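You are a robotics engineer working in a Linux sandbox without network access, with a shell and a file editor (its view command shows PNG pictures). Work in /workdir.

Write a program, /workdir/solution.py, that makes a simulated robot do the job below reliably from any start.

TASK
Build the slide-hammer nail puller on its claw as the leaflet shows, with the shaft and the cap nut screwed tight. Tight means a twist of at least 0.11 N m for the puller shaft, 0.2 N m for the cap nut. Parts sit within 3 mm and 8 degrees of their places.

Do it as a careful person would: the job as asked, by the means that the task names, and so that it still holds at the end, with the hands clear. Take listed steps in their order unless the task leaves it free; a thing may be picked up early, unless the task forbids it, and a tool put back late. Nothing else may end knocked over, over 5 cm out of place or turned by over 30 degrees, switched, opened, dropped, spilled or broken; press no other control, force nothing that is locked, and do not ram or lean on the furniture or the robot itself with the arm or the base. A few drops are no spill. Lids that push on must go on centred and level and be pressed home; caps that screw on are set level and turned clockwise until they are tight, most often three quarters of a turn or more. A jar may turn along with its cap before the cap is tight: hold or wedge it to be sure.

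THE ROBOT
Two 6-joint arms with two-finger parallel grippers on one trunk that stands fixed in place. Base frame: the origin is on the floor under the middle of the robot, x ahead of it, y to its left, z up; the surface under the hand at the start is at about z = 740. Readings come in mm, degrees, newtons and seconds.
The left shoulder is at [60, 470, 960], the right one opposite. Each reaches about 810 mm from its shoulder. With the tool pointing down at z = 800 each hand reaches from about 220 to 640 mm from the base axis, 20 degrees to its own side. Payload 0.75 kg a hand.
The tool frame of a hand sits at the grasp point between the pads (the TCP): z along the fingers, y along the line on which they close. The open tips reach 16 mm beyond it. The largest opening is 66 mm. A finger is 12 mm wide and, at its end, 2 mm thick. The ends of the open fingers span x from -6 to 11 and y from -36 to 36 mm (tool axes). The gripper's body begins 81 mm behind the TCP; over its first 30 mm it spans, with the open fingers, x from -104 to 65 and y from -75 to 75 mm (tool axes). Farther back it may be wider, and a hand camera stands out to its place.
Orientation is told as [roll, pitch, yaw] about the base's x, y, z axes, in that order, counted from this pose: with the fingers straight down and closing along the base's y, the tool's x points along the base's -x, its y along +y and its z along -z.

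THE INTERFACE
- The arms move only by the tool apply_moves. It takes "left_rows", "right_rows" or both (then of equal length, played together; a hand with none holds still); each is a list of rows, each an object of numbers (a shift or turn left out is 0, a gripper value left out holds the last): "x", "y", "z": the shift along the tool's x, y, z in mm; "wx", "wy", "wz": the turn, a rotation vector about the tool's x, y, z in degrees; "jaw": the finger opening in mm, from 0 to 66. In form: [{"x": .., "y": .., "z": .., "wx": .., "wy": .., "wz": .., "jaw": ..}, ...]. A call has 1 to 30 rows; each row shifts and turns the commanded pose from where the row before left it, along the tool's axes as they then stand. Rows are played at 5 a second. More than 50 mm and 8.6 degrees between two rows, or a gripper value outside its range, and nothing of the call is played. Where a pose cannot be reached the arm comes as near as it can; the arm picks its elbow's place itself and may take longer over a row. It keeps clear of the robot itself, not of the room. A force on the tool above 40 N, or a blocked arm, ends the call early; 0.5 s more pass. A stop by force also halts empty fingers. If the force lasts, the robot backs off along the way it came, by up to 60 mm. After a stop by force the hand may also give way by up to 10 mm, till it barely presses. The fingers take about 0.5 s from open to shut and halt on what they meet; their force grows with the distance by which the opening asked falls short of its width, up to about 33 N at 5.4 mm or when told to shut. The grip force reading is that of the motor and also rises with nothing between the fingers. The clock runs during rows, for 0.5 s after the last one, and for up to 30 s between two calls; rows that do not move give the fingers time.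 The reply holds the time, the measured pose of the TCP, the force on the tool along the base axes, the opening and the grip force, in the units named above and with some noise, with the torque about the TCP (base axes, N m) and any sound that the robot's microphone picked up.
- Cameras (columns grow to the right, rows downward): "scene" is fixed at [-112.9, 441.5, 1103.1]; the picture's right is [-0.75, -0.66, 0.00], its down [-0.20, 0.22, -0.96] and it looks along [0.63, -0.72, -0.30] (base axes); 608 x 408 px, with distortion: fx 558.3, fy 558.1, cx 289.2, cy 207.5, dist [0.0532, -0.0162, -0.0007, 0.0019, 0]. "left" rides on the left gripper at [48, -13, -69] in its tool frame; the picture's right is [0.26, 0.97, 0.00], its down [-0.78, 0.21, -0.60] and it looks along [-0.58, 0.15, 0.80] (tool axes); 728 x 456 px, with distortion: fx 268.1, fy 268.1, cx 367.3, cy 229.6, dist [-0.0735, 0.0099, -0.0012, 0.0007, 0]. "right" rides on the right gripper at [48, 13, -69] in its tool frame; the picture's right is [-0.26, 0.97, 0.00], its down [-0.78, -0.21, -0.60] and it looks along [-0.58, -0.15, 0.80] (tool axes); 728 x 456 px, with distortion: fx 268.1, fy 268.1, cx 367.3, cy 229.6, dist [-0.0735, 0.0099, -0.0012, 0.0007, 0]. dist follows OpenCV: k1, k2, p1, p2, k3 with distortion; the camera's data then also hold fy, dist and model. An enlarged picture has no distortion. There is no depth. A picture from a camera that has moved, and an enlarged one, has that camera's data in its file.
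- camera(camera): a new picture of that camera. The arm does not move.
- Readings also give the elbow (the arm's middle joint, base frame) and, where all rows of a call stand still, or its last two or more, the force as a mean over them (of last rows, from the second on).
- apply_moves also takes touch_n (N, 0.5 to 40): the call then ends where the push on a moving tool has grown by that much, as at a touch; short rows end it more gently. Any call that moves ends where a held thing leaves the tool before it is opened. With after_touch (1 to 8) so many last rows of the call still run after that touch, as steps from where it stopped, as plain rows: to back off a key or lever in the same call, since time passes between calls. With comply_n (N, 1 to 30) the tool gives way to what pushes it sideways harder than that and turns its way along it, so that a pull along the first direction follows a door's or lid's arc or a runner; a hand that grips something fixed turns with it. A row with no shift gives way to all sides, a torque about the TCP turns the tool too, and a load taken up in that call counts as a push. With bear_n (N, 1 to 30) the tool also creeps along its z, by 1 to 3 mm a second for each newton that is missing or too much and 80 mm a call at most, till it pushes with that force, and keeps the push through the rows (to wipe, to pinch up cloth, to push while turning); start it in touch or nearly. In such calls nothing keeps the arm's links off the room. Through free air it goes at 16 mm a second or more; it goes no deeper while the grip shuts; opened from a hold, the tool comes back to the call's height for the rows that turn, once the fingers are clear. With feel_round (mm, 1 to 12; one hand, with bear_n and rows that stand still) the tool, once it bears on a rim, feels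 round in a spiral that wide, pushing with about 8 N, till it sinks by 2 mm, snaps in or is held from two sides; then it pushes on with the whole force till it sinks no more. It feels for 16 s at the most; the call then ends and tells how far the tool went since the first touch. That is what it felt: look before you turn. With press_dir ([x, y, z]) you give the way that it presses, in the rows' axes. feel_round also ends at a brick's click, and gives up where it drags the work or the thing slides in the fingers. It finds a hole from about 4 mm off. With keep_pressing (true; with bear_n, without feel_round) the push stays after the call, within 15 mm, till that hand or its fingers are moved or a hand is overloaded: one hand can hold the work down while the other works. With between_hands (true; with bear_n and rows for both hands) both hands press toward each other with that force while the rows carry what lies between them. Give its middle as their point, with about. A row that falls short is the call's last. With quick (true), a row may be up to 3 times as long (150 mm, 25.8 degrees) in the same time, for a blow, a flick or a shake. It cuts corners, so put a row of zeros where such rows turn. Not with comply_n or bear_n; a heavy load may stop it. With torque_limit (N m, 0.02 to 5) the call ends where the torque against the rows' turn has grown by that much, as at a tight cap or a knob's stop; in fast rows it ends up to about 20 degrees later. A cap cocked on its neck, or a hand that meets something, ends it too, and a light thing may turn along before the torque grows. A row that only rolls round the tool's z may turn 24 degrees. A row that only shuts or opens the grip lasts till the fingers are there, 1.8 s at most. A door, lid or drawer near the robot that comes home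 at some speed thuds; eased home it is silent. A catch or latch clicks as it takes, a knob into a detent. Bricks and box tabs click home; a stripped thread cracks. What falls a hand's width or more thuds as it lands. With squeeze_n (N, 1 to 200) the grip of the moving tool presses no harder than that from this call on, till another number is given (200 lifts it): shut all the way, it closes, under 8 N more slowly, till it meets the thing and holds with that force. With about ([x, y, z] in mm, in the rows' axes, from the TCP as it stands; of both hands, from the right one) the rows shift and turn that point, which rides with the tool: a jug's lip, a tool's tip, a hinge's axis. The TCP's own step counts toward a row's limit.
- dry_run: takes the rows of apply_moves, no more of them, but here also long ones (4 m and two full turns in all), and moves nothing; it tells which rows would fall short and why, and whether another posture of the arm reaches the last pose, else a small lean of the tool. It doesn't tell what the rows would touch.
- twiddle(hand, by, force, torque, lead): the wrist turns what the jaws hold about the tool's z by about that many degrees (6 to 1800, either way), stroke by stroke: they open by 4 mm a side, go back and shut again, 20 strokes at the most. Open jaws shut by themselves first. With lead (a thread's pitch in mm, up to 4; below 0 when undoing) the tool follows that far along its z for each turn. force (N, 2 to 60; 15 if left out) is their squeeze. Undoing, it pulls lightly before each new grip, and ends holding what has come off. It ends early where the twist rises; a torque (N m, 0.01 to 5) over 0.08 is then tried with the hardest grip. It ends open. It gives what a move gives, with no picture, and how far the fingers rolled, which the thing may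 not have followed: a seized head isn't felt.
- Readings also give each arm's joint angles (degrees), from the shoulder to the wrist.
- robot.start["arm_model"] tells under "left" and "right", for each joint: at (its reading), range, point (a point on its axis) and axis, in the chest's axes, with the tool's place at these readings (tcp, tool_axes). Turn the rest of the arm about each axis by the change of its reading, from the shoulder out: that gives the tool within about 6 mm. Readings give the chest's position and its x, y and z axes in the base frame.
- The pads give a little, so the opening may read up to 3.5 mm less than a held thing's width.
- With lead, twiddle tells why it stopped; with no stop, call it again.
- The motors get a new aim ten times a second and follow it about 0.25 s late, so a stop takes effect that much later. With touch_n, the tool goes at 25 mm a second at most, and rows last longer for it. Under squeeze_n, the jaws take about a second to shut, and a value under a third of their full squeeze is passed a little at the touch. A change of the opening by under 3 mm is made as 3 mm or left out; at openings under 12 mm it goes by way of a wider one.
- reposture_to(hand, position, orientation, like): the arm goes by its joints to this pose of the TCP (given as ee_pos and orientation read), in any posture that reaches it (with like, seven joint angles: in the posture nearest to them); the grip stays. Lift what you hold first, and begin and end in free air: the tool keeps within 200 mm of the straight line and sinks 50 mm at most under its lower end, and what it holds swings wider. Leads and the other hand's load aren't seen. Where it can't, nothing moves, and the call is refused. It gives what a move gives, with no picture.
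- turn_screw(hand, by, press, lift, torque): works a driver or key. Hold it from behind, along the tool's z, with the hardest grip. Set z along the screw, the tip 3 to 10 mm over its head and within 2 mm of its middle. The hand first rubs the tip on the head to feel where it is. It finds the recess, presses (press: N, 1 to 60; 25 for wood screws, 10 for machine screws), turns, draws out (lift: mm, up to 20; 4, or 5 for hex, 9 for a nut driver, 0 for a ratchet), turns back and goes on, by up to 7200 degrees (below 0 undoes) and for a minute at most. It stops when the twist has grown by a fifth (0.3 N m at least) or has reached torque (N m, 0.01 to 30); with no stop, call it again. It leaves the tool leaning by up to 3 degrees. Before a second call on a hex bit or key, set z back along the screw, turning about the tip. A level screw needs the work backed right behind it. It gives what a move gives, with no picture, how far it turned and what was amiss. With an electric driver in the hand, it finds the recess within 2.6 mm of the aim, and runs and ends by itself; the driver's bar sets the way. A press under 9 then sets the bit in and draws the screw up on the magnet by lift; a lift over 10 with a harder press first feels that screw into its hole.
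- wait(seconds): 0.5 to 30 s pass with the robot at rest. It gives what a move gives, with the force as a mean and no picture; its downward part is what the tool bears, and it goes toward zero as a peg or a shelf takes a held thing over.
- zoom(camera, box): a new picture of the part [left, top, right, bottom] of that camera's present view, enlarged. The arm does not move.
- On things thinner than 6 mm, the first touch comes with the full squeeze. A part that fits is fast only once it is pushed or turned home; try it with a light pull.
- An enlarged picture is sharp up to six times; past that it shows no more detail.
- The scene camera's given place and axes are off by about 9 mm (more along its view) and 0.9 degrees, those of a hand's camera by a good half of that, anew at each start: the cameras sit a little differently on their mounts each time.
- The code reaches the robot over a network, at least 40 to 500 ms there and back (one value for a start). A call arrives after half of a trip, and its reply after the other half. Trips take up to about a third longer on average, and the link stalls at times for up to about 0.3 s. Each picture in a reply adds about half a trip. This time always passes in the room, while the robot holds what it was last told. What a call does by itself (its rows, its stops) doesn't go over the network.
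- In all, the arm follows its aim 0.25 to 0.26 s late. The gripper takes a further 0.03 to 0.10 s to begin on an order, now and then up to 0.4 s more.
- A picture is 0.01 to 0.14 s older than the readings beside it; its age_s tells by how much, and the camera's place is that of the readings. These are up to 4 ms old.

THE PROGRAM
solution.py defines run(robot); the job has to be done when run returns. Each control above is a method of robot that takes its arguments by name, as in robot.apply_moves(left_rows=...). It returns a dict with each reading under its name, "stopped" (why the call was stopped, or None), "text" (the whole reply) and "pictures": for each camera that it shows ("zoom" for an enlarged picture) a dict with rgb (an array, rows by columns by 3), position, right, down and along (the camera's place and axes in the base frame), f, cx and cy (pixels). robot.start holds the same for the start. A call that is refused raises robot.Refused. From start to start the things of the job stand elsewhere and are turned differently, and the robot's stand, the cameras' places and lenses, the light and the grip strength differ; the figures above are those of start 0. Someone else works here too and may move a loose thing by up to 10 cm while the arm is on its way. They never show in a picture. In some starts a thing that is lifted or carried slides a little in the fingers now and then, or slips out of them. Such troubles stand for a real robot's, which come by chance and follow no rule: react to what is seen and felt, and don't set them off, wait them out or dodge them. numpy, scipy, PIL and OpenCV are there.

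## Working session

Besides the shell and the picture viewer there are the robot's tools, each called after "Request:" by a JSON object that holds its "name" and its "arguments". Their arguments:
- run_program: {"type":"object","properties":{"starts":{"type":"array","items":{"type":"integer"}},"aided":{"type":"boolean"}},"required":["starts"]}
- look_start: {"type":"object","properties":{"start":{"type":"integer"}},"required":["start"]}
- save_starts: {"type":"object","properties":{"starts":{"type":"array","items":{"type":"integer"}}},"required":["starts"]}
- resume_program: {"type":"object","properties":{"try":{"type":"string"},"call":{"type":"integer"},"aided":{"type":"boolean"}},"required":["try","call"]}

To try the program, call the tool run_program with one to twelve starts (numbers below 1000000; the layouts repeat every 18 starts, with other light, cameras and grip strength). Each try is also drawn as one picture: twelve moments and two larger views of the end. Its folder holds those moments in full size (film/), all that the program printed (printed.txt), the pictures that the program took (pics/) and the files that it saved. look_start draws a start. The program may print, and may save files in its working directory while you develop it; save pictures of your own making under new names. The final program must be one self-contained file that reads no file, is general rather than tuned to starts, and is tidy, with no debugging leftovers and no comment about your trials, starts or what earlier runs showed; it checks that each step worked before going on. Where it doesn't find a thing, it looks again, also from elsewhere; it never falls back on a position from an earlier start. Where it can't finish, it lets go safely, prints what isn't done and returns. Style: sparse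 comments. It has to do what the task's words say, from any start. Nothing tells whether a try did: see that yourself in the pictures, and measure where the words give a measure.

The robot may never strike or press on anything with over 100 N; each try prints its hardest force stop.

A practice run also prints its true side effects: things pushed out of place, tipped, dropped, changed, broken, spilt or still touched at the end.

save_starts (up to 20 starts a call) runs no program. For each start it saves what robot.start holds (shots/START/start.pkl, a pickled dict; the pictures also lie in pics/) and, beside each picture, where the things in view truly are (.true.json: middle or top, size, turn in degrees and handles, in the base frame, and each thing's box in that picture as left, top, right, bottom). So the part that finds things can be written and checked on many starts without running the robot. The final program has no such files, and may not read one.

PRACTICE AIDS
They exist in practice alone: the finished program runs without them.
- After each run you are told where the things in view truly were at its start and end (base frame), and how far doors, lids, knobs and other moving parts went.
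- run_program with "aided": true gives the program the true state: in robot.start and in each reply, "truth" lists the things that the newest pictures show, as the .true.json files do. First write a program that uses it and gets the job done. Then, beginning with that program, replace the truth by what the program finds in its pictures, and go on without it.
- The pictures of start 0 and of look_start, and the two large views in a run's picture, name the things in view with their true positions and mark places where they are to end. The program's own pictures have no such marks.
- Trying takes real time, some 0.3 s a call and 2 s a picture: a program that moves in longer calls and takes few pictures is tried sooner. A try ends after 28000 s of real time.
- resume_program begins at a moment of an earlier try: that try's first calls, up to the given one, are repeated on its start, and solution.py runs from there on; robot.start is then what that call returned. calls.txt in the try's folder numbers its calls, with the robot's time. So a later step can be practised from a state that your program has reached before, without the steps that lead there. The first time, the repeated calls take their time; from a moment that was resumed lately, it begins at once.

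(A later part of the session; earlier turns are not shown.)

```bash
cd /workdir; ls runs | tail -12; ls runs/016_start0 | head -80 | tr '\n' ' '
```

```text
014_start16
014_start5
014_start7
014_start9
015_start0
015_start11
015_start15
015_start3
016_start0
016_start15
016_start3
017_start15
calls.txt film film.png log.txt pics printed.txt shot00.pkl shot01.pkl shot02.pkl shot03.pkl shot04.pkl shot05.pkl shot06.pkl shot07.pkl shot08.pkl shot09.pkl shot10.pkl shot11.pkl shot12.pkl shot13.pkl shot14.pkl shot15.pkl shot16.pkl shot17.pkl shot18.pkl shot19.pkl shot20.pkl shot21.pkl shot22.pkl shot23.pkl shot24.pkl shot25.pkl shot26.pkl shot27.pkl shot28.pkl shot29.pkl shot30.pkl shot31.pkl shot32.pkl shot33.pkl shot34.pkl shot35.pkl shot36.pkl shot37.pkl shot38.pkl shot39.pkl shot40.pkl shot41.pkl shot42.pkl shot43.pkl shot44.pkl solution.py 
```

```bash
cd /workdir; grep -v ' way ' runs/016_start0/log.txt | cut -c1-230 | tail -n +8
```

```text
121 confirm 0 rubber buffer share 0.71 moved [-0.1  0.3  0.2] lean [ 0. -0. -0.]
129 picked rubber buffer right F [2.1 1.3 3.5] T [0.0, 0.14, -0.02] o 22.8  [('rubber bu', [576.0, -166.0, 745.0], 167.0, 1, [740.0, 750.0])]
145 confirm 1 rubber buffer share 0.68 moved [1.7 1.4 0.4] lean [ 0. -0. -0.]
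149 confirm 2 stop collar share 0.57 moved [-0.3  0.3  0.3] lean [-0.  0. -0.]
157 picked stop collar right F [-5.8 -6.9  3.2] T [0.05, -0.05, 0.02] o 32.5  [('stop coll', [591.0, -56.0, 746.0], -120.0, 0, [740.0, 752.0])]
177 confirm 3 stop collar share 0.62 moved [ 0.1 -0.3 -0. ] lean [ 0.  0. -0.]
190 confirm 4 puller shaft share 0.45 moved [-1.5 -2.2  0. ] lean [ 0.4 -0.   0. ]
198 picked puller shaft right F [ 0.4 -1.2  3.6] T [0.11, 0.02, 0.07] o 10.8  [('puller sh', [285.0, -161.0, 760.0], 180.0, 90, [750.0, 769.0])]
200 mount puller shaft right 32.0 [ 0.  0. 15.] -1 36.0
225 align 5 puller shaft share 0.6 moved [ 2.   1.1 -0. ] lean [ 0.4  0.4 -0. ] post 0.57 [ 0.1 -0.8  0.4]
237 align 6 puller shaft share 0.63 moved [-0.1  0.9 -0.1] lean [ 0.1  0.3 -0. ] post 0.58 [0.3 1.2 0.4]
243 threaded puller shaft right F [-3.8 -3.9  5. ] T [-0.12, 0.19, 0.06] o 11.2  [('puller sh', [451.0, -149.0, 891.0], 22.0, 0, [775.0, 1006.0])]
255 started puller shaft right F [ 0.5 -6.5 -0.9] T [0.05, -0.12, 0.05] o 11.2  [('puller sh', [449.0, -150.0, 890.0], -108.0, 1, [775.0, 1006.0])]
265 reach puller shaft -1 55 108.97 -31.03 [-1.3 -1.5 -4.3]
273 stroke 0 [-2.1  1.7 -1.5] [ 0.9 -3.1 -2.4] 11.2 puller shaft right F [-1.9 -3.6  1.3] T [-0.04, 0.01, 0.08] o 11.2  [('puller sh', [450.0, -151.0, 890.0], 114.0, 0, [774.0, 1005.0])]
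285 stroke 1 [-1.2  1.3 -0.1] [ 0.2 -2.7 -1.1] 10.8 puller shaft right F [-2.2 -3.7  0.9] T [0.05, -0.06, 0.11] o 11.2  [('puller sh', [450.0, -151.0, 889.0], -23.0, 0, [774.0, 1005.0])]
296 stroke 2 [-1.7  1.7 -0. ] [ 1.  -2.6 -1.2] 10.8 puller shaft right F [-2.5 -4.6  1.2] T [0.0, 0.03, 0.09] o 10.8  [('puller sh', [450.0, -151.0, 889.0], -163.0, 0, [773.0, 1004.0])]
308 stroke 3 [-1.1  0.9  0.4] [ 0.1 -1.6 -0.5] 10.8 puller shaft right F [-2.2 -4.1  0.4] T [0.08, -0.15, 0.09] o 10.8  [('puller sh', [450.0, -150.0, 888.0], 56.0, 0, [773.0, 1004.0])]
320 stroke 4 [-1.7  1.4  1. ] [ 1.4 -2.5 -0.3] 11.2 puller shaft right F [-2.2 -3.3  0.8] T [-0.04, -0.04, 0.08] o 11.2  [('puller sh', [451.0, -151.0, 888.0], -85.0, 0, [772.0, 1003.0])]
331 stroke 5 [-1.9  1.   1. ] [ 1.6 -2.3  0.1] 11.2 puller shaft right F [-2.5 -4.1  1. ] T [-0.06, -0.09, 0.07] o 11.2  [('puller sh', [451.0, -151.0, 887.0], 137.0, 0, [772.0, 1003.0])]
342 stroke 6 [-1.1  0.3 -0.5] [-0.3 -2.1 -1.5] 10.8 puller shaft right F [-0.2 -3.6 -0.4] T [0.03, -0.14, 0.07] o 11.2  [('puller sh', [450.0, -151.0, 887.0], 0.0, 0, [771.0, 1002.0])]
354 stroke 7 [-0.9  1.   1.2] [ 0.7 -2.   0.1] 11.2 puller shaft right F [-1.8 -3.   1.2] T [0.06, -0.11, 0.11] o 10.8  [('puller sh', [451.0, -151.0, 886.0], -140.0, 0, [771.0, 1002.0])]
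366 stroke 8 [-1.9  0.5  0.7] [ 0.8 -1.9 -0.8] 10.8 puller shaft right F [-1.9 -2.7 -0.1] T [0.13, -0.05, 0.11] o 10.8  [('puller sh', [451.0, -150.0, 886.0], 79.0, 0, [770.0, 1001.0])]
377 stroke 9 [-1.3 -0.6  0.8] [ 1.9 -3.2 -0.4] 11.2 puller shaft right F [-1.8 -4.1  1.2] T [0.07, -0.06, 0.2] o 11.2  [('puller sh', [450.0, -151.0, 886.0], 30.0, 0, [770.0, 1001.0])]
388 stroke 10 [-1.   0.5  0.6] [ 1.2 -2.4 -1.1] 11.2 puller shaft right F [-0.8 -3.7  0.1] T [0.05, -0.06, 0.19] o 11.2  [('puller sh', [450.0, -150.0, 886.0], 29.0, 0, [770.0, 1001.0])]
398 reach puller shaft -1 54 108.97 -31.03 [ 1.6 -4.1  1.6]
403 hex [-0.8  0.1  3.4] puller shaft right F [3.6 2.4 0. ] T [0.0, 0.13, 0.27] o 17.5  [('puller sh', [450.0, -150.0, 886.0], 24.0, 0, [770.0, 1001.0])]
404 hex [-0.9  0.4  3.3] puller shaft right F [ 2.4 -0.6 -1. ] T [0.09, 0.11, 0.41] o 17.8  [('puller sh', [450.0, -150.0, 886.0], 22.0, 0, [770.0, 1001.0])]
405 hex [-1.   1.2  3.4] puller shaft right F [ 2.6  0.8 -1.2] T [-0.02, 0.04, 0.38] o 18.2  [('puller sh', [450.0, -150.0, 886.0], 22.0, 0, [770.0, 1001.0])]
405 hex [-0.8  2.   3.4] puller shaft right F [ 4.3  3.5 -2.5] T [0.0, 0.02, 0.32] o 18.5  [('puller sh', [450.0, -150.0, 886.0], 22.0, 0, [770.0, 1001.0])]
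416 confirm 7 anvil ring share 0.56 moved [-0.4 -0.7  0.4] lean [-0.  0. -0.]
422 picked anvil ring right F [-2.4  0.1  1.8] T [-0.02, 0.03, 0.02] o 28.3  [('anvil rin', [377.0, -218.0, 745.0], -48.0, 0, [740.0, 749.0])]
424 mount anvil ring right 0.0 [ 0.  0. 11. 11. 26.] 1 31.0
426 right arm stopped in row 6 (right hand): the held thing left the tool; the commanded pose is now the measured one
426 TROUBLE anvil ring the anvil ring slipped out of the fingers
440 search 8 anvil ring share 0 moved None lean [ 0. -0.  0.]
440 spots [('anvil r', [433.0, -224.0], 0.81)]
445 confirm 9 anvil ring share 0.6 moved [-0.  -1.3  0.3] lean [ 0. -0. -0.]
451 picked anvil ring right F [ 1.9 -0.3  2.3] T [-0.01, 0.04, 0.05] o 28.7  [('anvil rin', [430.0, -221.0, 745.0], -65.0, 180, [740.0, 749.0])]
453 mount anvil ring right 0.0 [ 0.  0. 11. 11. 26.] 1 31.4
457 right arm stopped in row 17 (right hand): the held thing left the tool; the commanded pose is now the measured one
457 TROUBLE anvil ring the anvil ring slipped out of the fingers
470 search 10 anvil ring share 0 moved None lean [-0.  0.  0.]
470 spots [('anvil r', [564.0, -392.0], 0.65)]
478 confirm 11 anvil ring share 0.57 moved [0.7 0.4 0.3] lean [-0.  0. -0.]
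485 picked anvil ring right F [ 0.3 -0.2  2.4] T [0.05, 0.06, 0.05] o 28.0  [('anvil rin', [565.0, -388.0, 745.0], 60.0, 1, [740.0, 750.0])]
486 mount anvil ring right 0.0 [ 0.  0. 11. 11. 26.] 1 30.5
501 align 12 anvil ring share 0.6 moved [ 2.3  1.  -0.5] lean [-0.1 -0.6 -0. ] post 0.59 [ 0.1 -0.7 -0.8]
508 align 13 anvil ring share 0.61 moved [-0.3  0.1 -0.1] lean [ 0.6  0.3 -0. ] post 0.59 [-0.2  0.3 -0.5]
541 down anvil ring right F [-3.7 -3.   3.7] T [-0.06, 0.08, -0.04] o 28.0  [('anvil rin', [451.0, -147.0, 797.0], 76.0, 1, [792.0, 801.0])]
546 seated 14 anvil ring share 0.52 moved None lean [-0.  -0.1 -0. ]
546 seated anvil ring 22.96 22.0
557 confirm 15 rubber buffer share 0.7 moved [-0.2 -0.   0.3] lean [ 0.  0. -0.]
566 picked rubber buffer right F [ 0.3 -0.4  0.2] T [-0.03, 0.02, 0.0] o 22.4  [('rubber bu', [455.0, 4.0, 745.0], 176.0, 0, [740.0, 750.0])]
568 mount rubber buffer right 0.0 [ 0.  0. 11. 11. 26.] 1 31.7
582 align 16 rubber buffer share 0.73 moved [ 1.1 -0.6  0.1] lean [-0.2  0.6  0. ] post 0.55 [ 1.7 -1.4 -1.4]
594 align 17 rubber buffer share 0.66 moved [-0.4  0.8 -5.4] lean [ 1.9 -8.2 -0.7] post 0.58 [-0.4  1.4  0.5]
602 align 18 rubber buffer share 0.76 moved [-0.1 -0.4  1.6] lean [-2.4  6.8 -0.4] post 0.58 [-1.1  2.6  1. ]
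634 down rubber buffer right F [-1.3 -1.2  5. ] T [0.04, 0.12, 0.06] o 24.5  [('rubber bu', [450.0, -146.0, 806.0], 136.0, 1, [801.0, 811.0])]
639 seated 19 rubber buffer share 0.43 moved None lean [ 0.   0.5 -0. ]
639 seated rubber buffer 30.39 31.0
648 confirm 20 sliding weight share 0.73 moved [ 0.3  0.2 -0.1] lean [-0.  0.  0.]
658 picked sliding weight right F [ 4.  -0.7  0.1] T [-0.02, -0.11, 0.09] o 37.4  [('sliding w', [591.0, -274.0, 769.0], -4.0, 0, [740.0, 798.0])]
660 mount sliding weight right 0.0 [ 0.  0. 11. 11. 26.] 1 30.8
669 align 21 sliding weight share 0.64 moved [-0.2  0.4 -0.1] lean [-0.1 -0.2  0. ] post 0.49 [-0.2  2.3 -0.2]
700 down sliding weight right F [-1.   0.2 -0.5] T [0.02, 0.06, -0.04] o 37.1  [('sliding w', [451.0, -145.0, 840.0], -68.0, 1, [811.0, 870.0])]
705 seated 22 sliding weight share 0.65 moved None lean [-0.   1.1 -0. ]
705 seated sliding weight 41.11 41.0
712 confirm 23 stop collar share 0.66 moved [ 0.1  0.1 -0.1] lean [-0.  0.  0.]
719 picked stop collar right F [ 0.6 -0.6  2.6] T [0.03, -0.08, -0.07] o 32.2  [('stop coll', [286.0, -359.0, 746.0], 48.0, 0, [740.0, 752.0])]
721 mount stop collar right 32.0 [ 0.  0. 15.] 1 35.3
735 align 24 stop collar share 0.57 moved [ 1.7  2.  -5.6] lean [-0.8 -0.7 -0. ] post 0.46 [ 0.2  0.6 -0.3]
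741 align 25 stop collar share 0.62 moved [ 0.4  0.2 -0.2] lean [-0.6 -1.2  0. ] post 0.46 [ 0.1 -0.1  0.2]
757 down stop collar right F [ 0.  -0.9  4.9] T [-0.03, 0.08, 0.0] o 32.2  [('stop coll', [450.0, -144.0, 921.0], -162.0, 1, [915.0, 928.0])]
763 seated 26 stop collar share 0.62 moved None lean [ 0.   1.2 -0. ]
763 seated stop collar 146.26 145.0
773 confirm 27 brass ferrule share 0.71 moved [-0.2 -0.8 -0. ] lean [-0. -0. -0.]
780 picked brass ferrule right F [1.7 0.8 3.4] T [-0.11, 0.04, 0.05] o 24.1  [('brass fer', [489.0, -289.0, 744.0], 21.0, 0, [740.0, 749.0])]
782 mount brass ferrule right 32.0 [ 0.  0. 15.] 1 36.3
795 align 28 brass ferrule share 0.63 moved [ 0.1  0.7 -0.2] lean [-0.3 -1.5  0. ] post 0.53 [-0.1 -0.3  0.9]
810 down brass ferrule right F [0.6 1.7 1.4] T [-0.06, 0.1, 0.05] o 24.1  [('brass fer', [450.0, -145.0, 932.0], -163.0, 3, [927.0, 937.0])]
815 seated 29 brass ferrule share 0.61 moved None lean [-0.   1.2 -0. ]
815 seated brass ferrule 157.2 157.0
824 confirm 30 leather grip share 0.69 moved [ 0.6 -0.9  0. ] lean [ 0. -0. -0.]
831 picked leather grip right F [-4.8 -0.5  2.6] T [0.01, -0.05, 0.06] o 26.2  [('leather g', [487.0, -355.0, 750.0], -13.0, 0, [740.0, 759.0])]
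833 mount leather grip right 32.0 [ 0.  0. 15.] 1 36.3
846 align 31 leather grip share 0.64 moved [ 0.7  1.3 -0.3] lean [-0.3 -1.6  0. ] post 0.53 [-0.1  0.3 -0.8]
860 down leather grip right F [ 1.  -0.2  6.8] T [0.03, 0.08, 0.04] o 26.2  [('leather g', [451.0, -144.0, 946.0], 171.0, 2, [936.0, 956.0])]
865 seated 32 leather grip share 0.68 moved None lean [-0.   1.3 -0. ]
865 seated leather grip 167.0 166.0
875 confirm 33 white spacer share 0.7 moved [-0.2 -0.3  0.2] lean [ 0. -0. -0.]
882 picked white spacer right F [-2.7 -0.3  1. ] T [-0.05, -0.04, -0.01] o 26.6  [('white spa', [429.0, -295.0, 744.0], 80.0, 1, [740.0, 749.0])]
884 mount white spacer right 32.0 [ 0.  0. 15.] 1 36.3
895 align 34 white spacer share 0.58 moved [ 0.5  0.9 -0.4] lean [-0.9 -1.3 -0. ] post 0.53 [ 0.1 -0.1 -0.1]
907 down white spacer right F [0.8 1.2 4.8] T [-0.05, 0.07, -0.01] o 26.6  [('white spa', [450.0, -144.0, 960.0], -64.0, 3, [955.0, 965.0])]
913 seated 35 white spacer share 0.44 moved None lean [-0.   1.2 -0. ]
913 seated white spacer 185.52 185.0
922 confirm 36 leather grip share 0.65 moved [0.1 0.2 0.5] lean [-0. -0. -0.]
929 picked leather grip right F [-3.2 -5.1  2.5] T [0.03, -0.07, 0.0] o 26.6  [('leather g', [341.0, 49.0, 750.0], -34.0, 0, [740.0, 759.0])]
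931 mount leather grip right 32.0 [ 0.  0. 15.] 1 36.3
944 align 37 leather grip share 0.64 moved [-0.5  0.6 -0.4] lean [ 2.1 -1.8 -0. ] post 0.51 [ 0.   0.1 -0.4]
957 down leather grip right F [ 0.5  0.4 10.3] T [-0.01, 0.2, -0.03] o 26.6  [('leather g', [452.0, -144.0, 973.0], -82.0, 3, [963.0, 984.0]), ('leather g', [452.0, -144.0, 946.0], 171.0, 1, [936.0, 955.0])]
962 seated 38 leather grip share 0.73 moved None lean [ 0.   1.3 -0. ]
962 seated leather grip 194.27 193.0
971 confirm 39 brass ferrule share 0.69 moved [ 0.2 -0.1 -0.1] lean [ 0.  0. -0.]
978 picked brass ferrule right F [-1.6 -0.3  0.9] T [0.0, 0.01, 0.04] o 24.8  [('brass fer', [365.0, -285.0, 745.0], -63.0, 0, [740.0, 749.0])]
980 mount brass ferrule right 32.0 [ 0.  0. 15.] 1 36.3
992 align 40 brass ferrule share 0.63 moved [ 0.6  1.1 -0. ] lean [-0.3 -1.3  0. ] post 0.52 [0.2 0.1 1.3]
1002 down brass ferrule right F [ 0.4 -0.3  2.6] T [-0.02, 0.06, 0.03] o 24.5  [('brass fer', [452.0, -145.0, 987.0], 103.0, 3, [982.0, 992.0])]
1006 seated 41 brass ferrule share 0.65 moved None lean [ 0.1  1.3 -0. ]
1006 seated brass ferrule 211.99 212.0
1016 confirm 42 cap nut share 0.63 moved [ 0.2  1.8 -0.5] lean [ 0. -0. -0.]
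1024 picked cap nut right F [2.9 7.1 0.4] T [-0.04, -0.03, -0.03] o 26.9  [('cap nut', [343.0, -16.0, 750.0], 81.0, 0, [740.0, 760.0])]
1026 mount cap nut right 32.0 [ 0.  0. 15.] 1 36.3
1039 align 43 cap nut share 0.56 moved [ 0.4  1.7 -1.1] lean [ 5.3 -2.5 -0.2] post 0.51 [-0.2  0.   0.2]
1044 threaded cap nut right F [0.8 0.3 1.9] T [0.0, 0.09, 0.04] o 26.9  [('cap nut', [450.0, -144.0, 1011.0], 145.0, 6, [999.0, 1022.0])]
1056 started cap nut right F [-4.2 -6.2 -1.5] T [0.12, 0.07, 0.07] o 26.9  [('cap nut', [450.0, -144.0, 1010.0], 90.0, 7, [998.0, 1021.0])]
1065 reach cap nut 1 48 109.42 -30.58 [-1.7  2.  -2. ]
1073 stroke 0 [-1.3  2.2 -0.1] [ 2.6 -2.5  0.8] 26.2 cap nut right F [-2.3 -6.1 -0.6] T [0.18, -0.16, 0.09] o 26.2  [('cap nut', [450.0, -144.0, 1008.0], -50.0, 0, [998.0, 1018.0])]
1085 stroke 1 [-0.8  2.1 -0.4] [ 1.1 -2.   0.3] 26.2 cap nut right F [-1.2 -5.6  0. ] T [0.09, -0.07, 0.08] o 26.2  [('cap nut', [450.0, -144.0, 1007.0], 168.0, 0, [997.0, 1017.0])]
1097 stroke 2 [-1.3  2.1 -0.1] [ 2.1 -2.1  0.8] 26.6 cap nut right F [-3.3 -6.2  0.7] T [0.17, -0.15, 0.08] o 26.6  [('cap nut', [450.0, -144.0, 1007.0], 27.0, 0, [997.0, 1017.0])]
1108 stroke 3 [-1.4  2.4  0.5] [ 2.4 -2.7  1.3] 26.6 cap nut right F [-2.1 -5.6  0.2] T [0.18, -0.11, 0.08] o 26.2  [('cap nut', [450.0, -144.0, 1006.0], -111.0, 0, [996.0, 1016.0])]
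1120 stroke 4 [-1.2  2.7  0.7] [ 2.1 -2.3  1.8] 26.2 cap nut right F [-3.3 -6.3  0. ] T [0.22, -0.1, 0.06] o 26.2  [('cap nut', [450.0, -144.0, 1006.0], 107.0, 0, [996.0, 1016.0])]
1132 stroke 5 [-1.8  1.2  0.9] [ 1.8 -2.   0.9] 26.9 cap nut right F [-2.7 -6.4 -0.5] T [0.21, -0.18, 0.07] o 26.9  [('cap nut', [450.0, -144.0, 1005.0], -34.0, 0, [995.0, 1015.0])]
1144 stroke 6 [-1.5  0.6  0.2] [ 1.  -2.2  0.7] 26.9 cap nut right F [-1.5 -4.3  0.7] T [0.15, -0.16, 0.11] o 26.2  [('cap nut', [450.0, -144.0, 1005.0], -172.0, 0, [995.0, 1015.0])]
1156 stroke 7 [-1.8  0.3  0.2] [ 0.8 -2.   0.6] 26.2 cap nut right F [-2.2 -5.8  0.6] T [0.21, -0.04, 0.1] o 26.2  [('cap nut', [450.0, -144.0, 1004.0], 47.0, 0, [994.0, 1014.0])]
1167 stroke 8 [-1.2  0.2  0.1] [ 0.6 -1.8  0.9] 26.9 cap nut right F [-2.7 -4.1 -0.3] T [0.16, -0.13, 0.09] o 26.9  [('cap nut', [450.0, -144.0, 1004.0], -94.0, 0, [994.0, 1014.0])]
1179 stroke 9 [-1.  -0.6  0.4] [ 0.  -1.9  0.8] 26.9 cap nut right F [-2.4 -4.5 -0.3] T [0.21, -0.16, 0.1] o 26.6  [('cap nut', [450.0, -144.0, 1003.0], 127.0, 0, [993.0, 1014.0])]
1190 stroke 10 [-1.5 -1.   0.5] [-0.3 -1.5  0.8] 26.2 cap nut right F [-3.  -5.1 -0.1] T [0.22, -0.17, 0.09] o 26.2  [('cap nut', [450.0, -145.0, 1003.0], -14.0, 0, [993.0, 1013.0])]
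1202 stroke 11 [-1.1 -0.8  0.4] [ 0.4 -1.7  1.1] 26.9 cap nut right F [-2.9 -4.2  0.1] T [0.22, -0.16, 0.07] o 26.9  [('cap nut', [450.0, -145.0, 1003.0], -155.0, 0, [992.0, 1013.0])]
1213 stroke 12 [-1.  -1.  -0.2] [ 0.1 -1.6  0.3] 26.9 cap nut right F [-2.8 -4.9  0.4] T [0.21, -0.2, 0.06] o 26.9  [('cap nut', [450.0, -144.0, 1002.0], 66.0, 0, [992.0, 1012.0])]
1225 stroke 13 [-0.5 -1.5 -0.3] [-0.3 -1.2 -0.1] 26.2 cap nut right F [-3.2 -4.7  0.1] T [0.4, -0.17, 0.07] o 26.2  [('cap nut', [450.0, -145.0, 1002.0], -75.0, 0, [991.0, 1012.0])]
1237 stroke 14 [-0.4 -2.1  0.3] [-1.2 -1.1  0.1] 26.9 cap nut right F [-2.  -5.  -0.1] T [0.21, -0.26, 0.07] o 26.9  [('cap nut', [450.0, -145.0, 1001.0], 144.0, 0, [991.0, 1011.0])]
1248 stroke 15 [-0.6 -2.3 -0.5] [ 6.2 -8.4  0.1] 26.9 cap nut right F [-0.1 -5.4 -0.3] T [0.04, -0.11, 0.22] o 23.4  [('cap nut', [446.0, -145.0, 1001.0], 67.0, 1, [991.0, 1011.0])]
1260 stroke 16 [-0.3 -2.4 -0.5] [ 6.5 -8.7  0.9] 26.2 cap nut right F [-0.2 -7.1  0.7] T [0.01, -0.15, 0.22] o 23.4  [('cap nut', [446.0, -145.0, 1001.0], 62.0, 1, [991.0, 1011.0])]
1272 stroke 17 [ 0.4 -3.4  0.5] [ 6.5 -8.2  3.7] 26.6 cap nut right F [ 0.4 -5.8  1.9] T [-0.06, 0.05, 0.16] o 23.4  [('cap nut', [446.0, -145.0, 1001.0], 60.0, 1, [991.0, 1011.0])]
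1280 seated 44 cap nut share 0.54 moved [ -0.2  -0.8 -10.3] lean [-0.  0. -0.]
1280 cap at 217.72
1283 END
```

View /workdir/runs/016_start0/film.png

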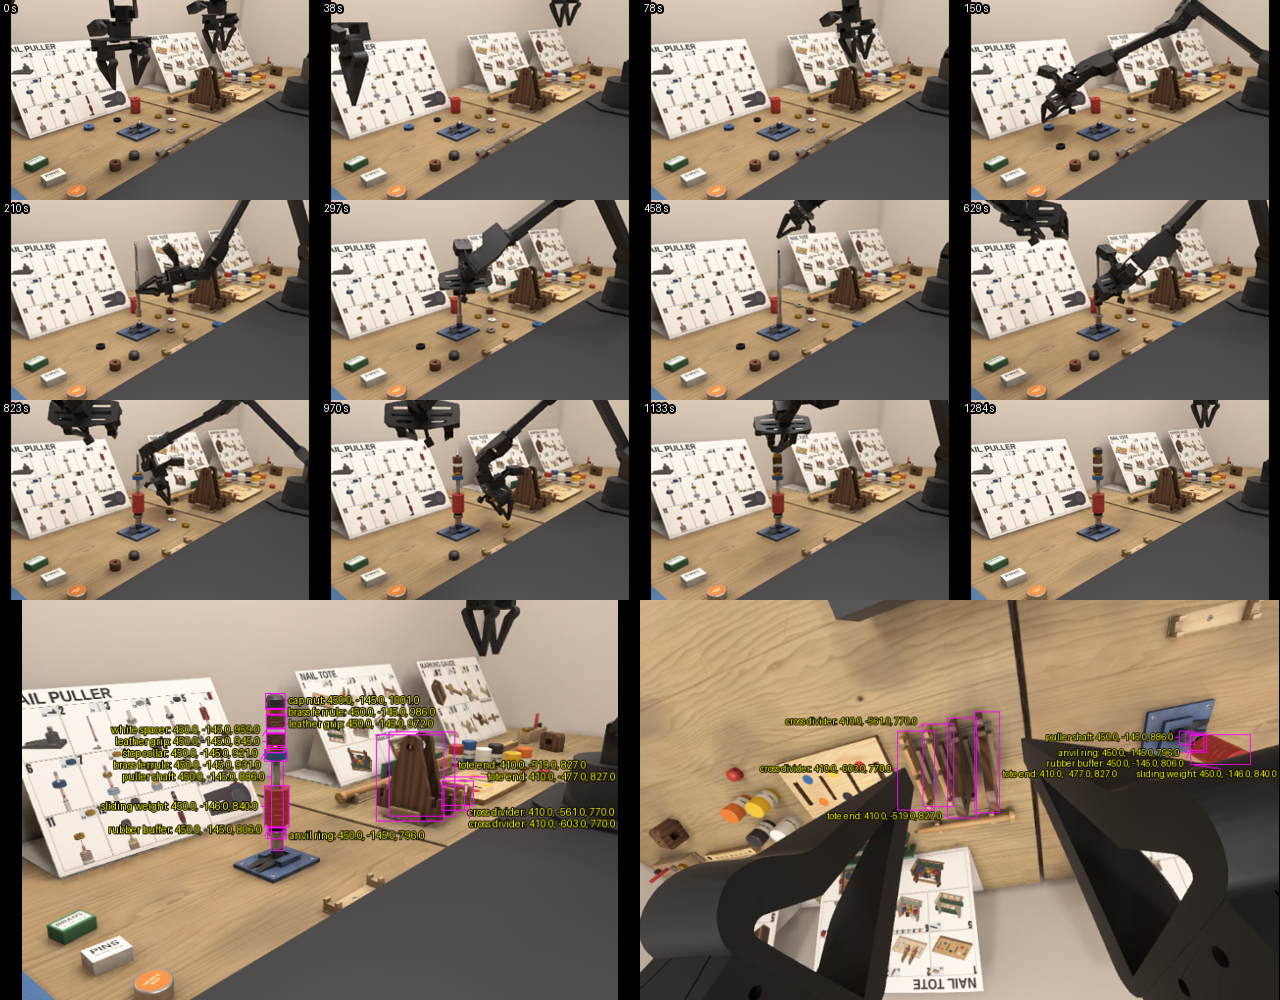

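```bash
cd /workdir; awk '$1>=500 && $1<=541' runs/016_start0/log.txt | cut -c1-130; grep -v ' way ' runs/016_start3/log.txt | grep -v 'confirm\|picked\|mount\|seated' | cut -c1-200 | tail -n +8 | sed 's/  */ /g' | grep -v 'stroke [1-7] \|stroke 1[0-2] '
```

```text
501 align 12 anvil ring share 0.6 moved [ 2.3  1.  -0.5] lean [-0.1 -0.6 -0. ] post 0.59 [ 0.1 -0.7 -0.8]
502   way 263.0 [-2.   3.6 -0.6] [-0.5  2.1  1.1] [-0.4  2.  -1.6] 28.0
503   way 248.0 [ 0.6 -0.  -0.2] [-0.5  2.1  1.1] [ 0.4 -0.7  1.6] 28.0
505   way 244.5 [-0.5  0.6 -2. ] [-1.1  2.2  1.3] [-0.1 -1.1  1.1] 28.0
506   way 241.0 [0.9 0.3 0.1] [-0.8  1.8  2.3] [-1.3 -4.7  0. ] 28.0
508 align 13 anvil ring share 0.61 moved [-0.3  0.1 -0.1] lean [ 0.6  0.3 -0. ] post 0.59 [-0.2  0.3 -0.5]
509   way 237.5 [0.9 0.1 1.7] [-1.3  1.6  2.2] [ 1.1 -0.5  0.6] 28.0
510   way 234.0 [-1.3  0.4 -0.2] [-1.8  1.5  1.7] [-0.8 -1.4  0.8] 28.0
511   way 230.5 [-0.4  0.3 -0.7] [-1.   1.3  1.8] [-2.5 -3.8 -1. ] 28.0
512   way 227.0 [-0.2 -0.8  0. ] [-0.8  1.1  1.8] [-2.4 -3.8 -0.7] 28.0
513   way 223.5 [0.3 0.8 1.5] [-0.7  1.5  1.8] [0.4 0.2 0.6] 28.0
514   way 220.0 [-0.3  0.5  0.8] [-0.9  1.1  1.8] [1.  0.8 2.3] 28.0
516   way 206.2 [-0.6  0.7  1.5] [-0.7  0.9  1.8] [-0.1  0.2  1.9] 28.0
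517   way 192.5 [ 0.3 -0.2  1.1] [-0.5  0.7  1.3] [1.2 0.3 1.8] 28.0
518   way 178.8 [0.4 0.7 0.8] [-0.6  0.7  1. ] [0.5 0.5 1.2] 28.0
519   way 165.0 [0.4 1.5 0.9] [-0.7  0.5  0.8] [0.4 0.1 1.7] 28.0
521   way 161.0 [ 0.6 -2.  -0.5] [-0.8  0.1  0.5] [-2.4 -3.2  0.8] 28.0
522   way 157.0 [-0.6 -0.1  0.3] [-1.1  1.1  0.6] [-2.3 -3.2 -0.4] 28.0
523   way 153.0 [ 0.5 -0.4 -0.5] [-0.8  1.1  0.6] [-2.7 -3.7  1.1] 28.0
524   way 149.0 [ 0.8 -0.6 -0.7] [-1.1  1.3  0.7] [-2.1 -4.   0.4] 28.0
525   way 145.5 [-0.6 -0.   0.1] [-1.5  1.6  0.9] [-2.7 -3.1 -0.2] 28.0
526   way 142.0 [0.  0.  0.1] [-1.3  1.7  0.9] [-2.4 -3.8  0.8] 28.0
527   way 138.5 [-0.3 -0.3 -0. ] [-1.3  1.6  0.9] [-2.4 -3.9  0.6] 28.0
528   way 135.0 [0.  0.4 0.8] [-1.2  1.7  0.9] [0.2 0.3 2.2] 28.0
529   way 123.4 [-0.2  0.9  1.2] [-1.2  1.6  0.9] [ 0.5 -0.9  2.6] 28.0
530   way 111.9 [0.  1.  1.2] [-1.2  1.6  0.7] [ 0.7 -0.7  1.7] 28.0
531   way 100.3 [-0.4  1.8  1.3] [-1.2  1.6  0.4] [1.1 0.4 1.2] 28.0
532   way 88.8 [-0.2  2.2  1.1] [-1.2  1.6  0.2] [ 0.8 -0.2  1.9] 28.0
533   way 77.2 [-0.7  2.2  0.7] [-1.2  1.6 -0.1] [ 0.7 -0.7  1.2] 28.0
535   way 65.7 [-0.7  2.4  1.4] [-1.2  1.6 -0.2] [ 0.1 -0.4  2.2] 28.0
536   way 54.1 [-0.3  1.1 -1.4] [-1.2  1.6 -0.5] [ 1.1 -0.6  2.6] 28.0
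537   way 42.6 [-0.2  1.2 -0.4] [-1.2  1.6 -0.2] [ 0.2 -0.4  1.9] 28.0
538   way 31.0 [-0.3  1.  -0.1] [-1.2  1.6 -0.1] [-1.1 -2.1  2.5] 28.0
539   way 27.3 [-0.4  1.3 -0.1] [-1.2  1.6 -0.1] [-1.3 -2.9  1.7] 28.0
540   way 23.7 [ 0.2  1.7 -0.3] [-1.2  1.6 -0.1] [-2.  -3.   1.6] 28.0
541   way 20.0 [1.2 3.  2.7] [-1.2  1.6 -0.1] [-3.7 -3.   3.7] 28.0
541 down anvil ring right F [-3.7 -3.   3.7] T [-0.06, 0.08, -0.04] o 28.0  [('anvil rin', [451.0, -147.0, 797.0], 76.0, 1, [792.0
156 align 1 puller shaft share 0.54 moved [ 0.5 -0.7 -5. ] lean [-0.3 0.6 -0. ] post 0.49 [0.1 0.7 0.5]
168 align 2 puller shaft share 0.49 moved [-0.9 0.1 -0.1] lean [ 0.5 -0.4 -0. ] post 0.56 [0.3 0.1 0.2]
173 threaded puller shaft right F [-2.1 -3.4 4. ] T [-0.05, 0.12, -0.02] o 10.8 [('puller sh', [453.0, -98.0, 897.0], 33.0, 2, [782.0, 1013.0])]
186 align 3 puller shaft share 0.51 moved [-0.1 -0.7 1.1] lean [ 0.7 0.5 -0. ] post 0.55 [-0.4 1.5 -0.3]
197 align 4 puller shaft share 0.5 moved [-0.9 0.5 -0.2] lean [ 0. 0. -0.] post 0.55 [-0.2 0.6 0.7]
204 threaded puller shaft right F [-6.2 -7.4 4.8] T [0.01, 0.17, -0.04] o 11.2 [('puller sh', [451.0, -98.0, 891.0], 36.0, 0, [775.0, 1006.0])]
215 started puller shaft right F [-0.9 -8.5 -0.2] T [0.26, -0.02, 0.09] o 8.4 [('puller sh', [450.0, -100.0, 890.0], -105.0, 0, [775.0, 1006.0])]
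225 reach puller shaft -1 65 113.77 -26.23 [ 1. -2.1 -2.3]
233 stroke 0 [-0.1 1.1 0.4] [ 3.6 -4.5 -1.1] 10.5 puller shaft right F [-1.8 -5.9 1.5] T [0.0, -0.06, 0.03] o 10.5 [('puller sh', [451.0, -100.0, 890.0], 112.0, 0, [774.0, 1005.0])]
322 stroke 8 [ 0.1 1.4 -0.4] [ 1.4 -2.1 -1.9] 10.8 puller shaft right F [-3.3 -5. 1.9] T [0.0, -0.05, 0.04] o 11.2 [('puller sh', [451.0, -99.0, 886.0], 95.0, 0, [770.0, 1001.0])]
333 stroke 9 [0.9 1. 0.2] [ 6.8 -5.1 -1.1] 10.8 puller shaft right F [-1.5 -4.3 2.9] T [0.14, 0.0, 0.04] o 8.0 [('puller sh', [449.0, -98.0, 886.0], 45.0, 0, [770.0, 1001.0])]
354 reach puller shaft -1 50 98.77 -41.23 [ 1.9 -0.9 -2.5]
359 hex [-0.3 0.4 -2.1] puller shaft right F [ 4.3 3.1 -2.2] T [-0.01, 0.05, 0.01] o 18.5 [('puller sh', [451.0, -98.0, 886.0], 45.0, 0, [770.0, 1001.0])]
360 hex [-0.1 0.9 -2. ] puller shaft right F [ 3. 2.5 -3.1] T [-0.02, 0.1, -0.01] o 18.2 [('puller sh', [451.0, -98.0, 886.0], 45.0, 0, [770.0, 1001.0])]
361 hex [ 0.1 1.5 -1.8] puller shaft right F [ 3.7 4.3 -3.2] T [-0.02, 0.0, 0.0] o 16.8 [('puller sh', [450.0, -100.0, 886.0], 50.0, 0, [770.0, 1001.0])]
362 hex [ 0.1 1.4 -2.3] puller shaft right F [ 3.5 2.7 -3.2] T [0.03, 0.06, 0.15] o 16.4 [('puller sh', [450.0, -99.0, 886.0], 47.0, 0, [770.0, 1001.0])]
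363 hex [ 0. 1.4 -2.2] puller shaft right F [ 3.2 1.8 -3.9] T [0.0, 0.01, 0.12] o 16.8 [('puller sh', [450.0, -99.0, 886.0], 44.0, 0, [770.0, 1001.0])]
363 hex [ 0.5 1.6 -2. ] puller shaft right F [ 4. 3.3 -2.7] T [0.03, 0.07, 0.18] o 16.4 [('puller sh', [450.0, -99.0, 886.0], 41.0, 0, [770.0, 1001.0])]
364 hex [ 0.4 1.3 -2.1] puller shaft right F [ 5.1 4. -4.9] T [0.18, -0.03, 0.2] o 16.4 [('puller sh', [449.0, -99.0, 886.0], 36.0, 0, [770.0, 1001.0])]
365 hex [ 0.7 1.3 -2.1] puller shaft right F [ 5.8 4.4 -4.4] T [0.09, 0.04, 0.21] o 16.4 [('puller sh', [449.0, -99.0, 886.0], 32.0, 0, [770.0, 1001.0])]
366 hex [ 1. 1.4 -2.2] puller shaft right F [ 4.7 3.9 -4.3] T [0.14, -0.08, 0.29] o 16.8 [('puller sh', [449.0, -99.0, 886.0], 32.0, 0, [770.0, 1001.0])]
367 hex [ 1.4 1.8 -2.1] puller shaft right F [ 7.4 6.2 -0.7] T [0.23, -0.2, 0.33] o 17.1 [('puller sh', [450.0, -99.0, 886.0], 32.0, 0, [770.0, 1001.0])]
368 hex [ 2. 1.7 -2. ] puller shaft right F [ 7. 6.5 -0.7] T [0.18, -0.16, 0.31] o 17.5 [('puller sh', [450.0, -100.0, 886.0], 32.0, 0, [770.0, 1001.0])]
399 align 6 anvil ring share 0.51 moved [ 2. 1. -0.4] lean [-0.6 -0.2 -0. ] post 0.6 [-0.7 -2.4 -0.7]
432 down anvil ring right F [-1.4 -2.7 3.3] T [-0.09, 0.02, -0.05] o 28.7 [('anvil rin', [450.0, -97.0, 797.0], 164.0, 1, [792.0, 801.0])]
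464 align 9 rubber buffer share 0.68 moved [-0.9 -1. -3.5] lean [ 2.8 -7.2 -0.5] post 0.52 [ 1.9 -2.3 -1.3]
471 align 10 rubber buffer share 0.6 moved [ 0.1 0.2 -1.1] lean [ 1.9 -6.3 -0.4] post 0.53 [ 0.2 -0.6 0.4]
485 align 11 rubber buffer share 0.58 moved [-0.6 1.3 2.7] lean [-3.8 9.6 -0.8] post 0.59 [-1.9 5.1 0.7]
492 align 12 rubber buffer share 0.56 moved [ 0.1 -0.4 -0. ] lean [-1.2 5.2 -0.3] post 0.57 [-0.1 -0. -0.2]
524 down rubber buffer right F [-1.9 -2.5 4.5] T [-0.09, 0.12, 0.03] o 24.5 [('rubber bu', [449.0, -97.0, 806.0], -128.0, 1, [801.0, 811.0])]
565 align 15 sliding weight share 0.57 moved [-0.7 0. 0. ] lean [-0.1 -0.1 0. ] post 0.56 [-0.2 0.5 -0.1]
596 down sliding weight right F [-1.3 -0.5 -0.1] T [0.01, 0.03, -0.01] o 36.4 [('sliding w', [450.0, -97.0, 840.0], -39.0, 1, [811.0, 870.0])]
632 align 18 stop collar share 0.66 moved [0.8 1. 1.1] lean [-0.4 -0.4 0. ] post 0.44 [ 0.5 0.5 -0.7]
648 down stop collar right F [ 0.1 -0.6 5.7] T [-0.06, 0.11, 0.02] o 32.5 [('stop coll', [451.0, -96.0, 921.0], -69.0, 0, [915.0, 927.0])]
679 align 21 brass ferrule share 0.67 moved [0.4 0.6 0.2] lean [-0.2 0.1 -0. ] post 0.48 [-0.1 -0.1 0.2]
694 down brass ferrule right F [-3.4 -1.5 3.6] T [0.07, -0.02, 0.08] o 24.8 [('brass fer', [451.0, -96.0, 932.0], -30.0, 0, [927.0, 936.0])]
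732 align 24 leather grip share 0.66 moved [0.2 0. 0.5] lean [-0.6 0.7 -0. ] post 0.5 [-0.1 0.1 -0.4]
747 down leather grip right F [0.6 0.3 9.7] T [-0.18, 0.09, 0.07] o 26.2 [('leather g', [452.0, -96.0, 946.0], -101.0, 1, [936.0, 955.0])]
781 align 27 white spacer share 0.54 moved [-0.5 -0.4 -0.6] lean [-0.9 1.5 -0.1] post 0.45 [0.1 0.1 0.2]
793 down white spacer right F [1. 0.2 5.4] T [-0.1, 0.06, 0.02] o 26.2 [('white spa', [450.0, -97.0, 959.0], 165.0, 1, [955.0, 963.0])]
829 align 30 leather grip share 0.69 moved [ 0.1 0.3 -0.6] lean [-0. 0. -0.] post 0.46 [ 0.1 -0.1 0. ]
841 down leather grip right F [0.8 0.7 5.9] T [-0.06, 0.18, 0.05] o 26.9 [('leather g', [451.0, -96.0, 946.0], -101.0, 0, [936.0, 955.0]), ('leather g', [451.0, -96.0, 973.0], -87.0, 0, [963.0, 982.0
873 align 33 brass ferrule share 0.65 moved [ 0.2 0.4 -0.2] lean [-0.1 -0. -0. ] post 0.45 [0.1 0.1 0.1]
882 down brass ferrule right F [-0.7 -0.2 1.8] T [-0.06, 0.09, 0.0] o 24.1 [('brass fer', [450.0, -96.0, 987.0], -46.0, 1, [982.0, 991.0])]
918 align 36 cap nut share 0.56 moved [ 0.5 0.9 -0.5] lean [ 4.1 -1.1 -0.2] post 0.35 [-0.1 -0.2 -0.8]
924 threaded cap nut right F [1.3 0.5 1.9] T [0.18, 0.2, 0.04] o 27.6 [('cap nut', [449.0, -96.0, 1008.0], 92.0, 0, [998.0, 1019.0])]
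935 started cap nut right F [-3.2 -7.1 -3.6] T [0.54, -0.03, 0.07] o 26.9 [('cap nut', [449.0, -95.0, 1008.0], 27.0, 0, [998.0, 1018.0])]
947 reach cap nut -1 90 113.87 -26.13 [ 0.6 -0.8 -7.3]
955 stroke 0 [ 0.6 1.2 -5.3] [ 3.1 -2.2 -6.1] 26.6 cap nut right F [-2.2 -5.2 0.2] T [0.08, -0.13, 0.08] o 25.5 [('cap nut', [451.0, -96.0, 1008.0], -113.0, 0, [998.0, 1018.0])]
1045 stroke 8 [3.8 1.3 0.4] [ 2.3 0.7 -0.4] 26.2 cap nut right F [-5. -4.7 1.9] T [-0.03, -0.05, 0.06] o 26.2 [('cap nut', [454.0, -96.0, 1004.0], -158.0, 1, [994.0, 1014.0])]
1056 stroke 9 [ 3.3 1.2 -0.8] [ 2. 0.5 -2.1] 26.9 cap nut right F [-3.9 -5.7 0.6] T [-0.03, -0.01, 0.08] o 26.9 [('cap nut', [453.0, -96.0, 1003.0], 59.0, 1, [993.0, 1014.0])]
1100 stroke 13 [ 3. 0. -0.3] [ 1.6 1.1 -2. ] 26.9 cap nut right F [-3.8 -3.8 -0.4] T [0.02, -0.03, 0.08] o 26.2 [('cap nut', [453.0, -95.0, 1001.0], -133.0, 1, [991.0, 1012.0])]
1112 stroke 14 [ 3.3 -0.1 0.5] [ 1.1 2.1 -0.8] 26.9 cap nut right F [-5. -6.4 1.1] T [0.01, -0.03, 0.29] o 26.6 [('cap nut', [454.0, -95.0, 1001.0], 83.0, 1, [991.0, 1011.0])]
1123 stroke 15 [ 3.4 0.2 -0.6] [10.9 -7.3 -1.7] 26.9 cap nut right F [ 2.9 -5.7 -0.2] T [0.25, -0.09, 0.08] o 22.0 [('cap nut', [445.0, -95.0, 1001.0], 70.0, 1, [990.0, 1011.0])]
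1134 stroke 16 [2.7 0.5 0.1] [10.9 -7. -0.8] 26.2 cap nut right F [ 1.3 -6.2 0.5] T [0.17, -0.09, 0.14] o 22.4 [('cap nut', [445.0, -95.0, 1001.0], 65.0, 1, [991.0, 1011.0])]
1146 stroke 17 [3. 0.2 0.3] [10.5 -7.6 -0.5] 26.6 cap nut right F [ 1.2 -4.8 1.1] T [0.27, 0.03, 0.15] o 22.4 [('cap nut', [445.0, -95.0, 1001.0], 64.0, 1, [991.0, 1011.0])]
1154 cap at 220.81
1156 OFF right None [ 29.2 19. 14.2 -28.1 -96.6 28.7]
1159 END
```

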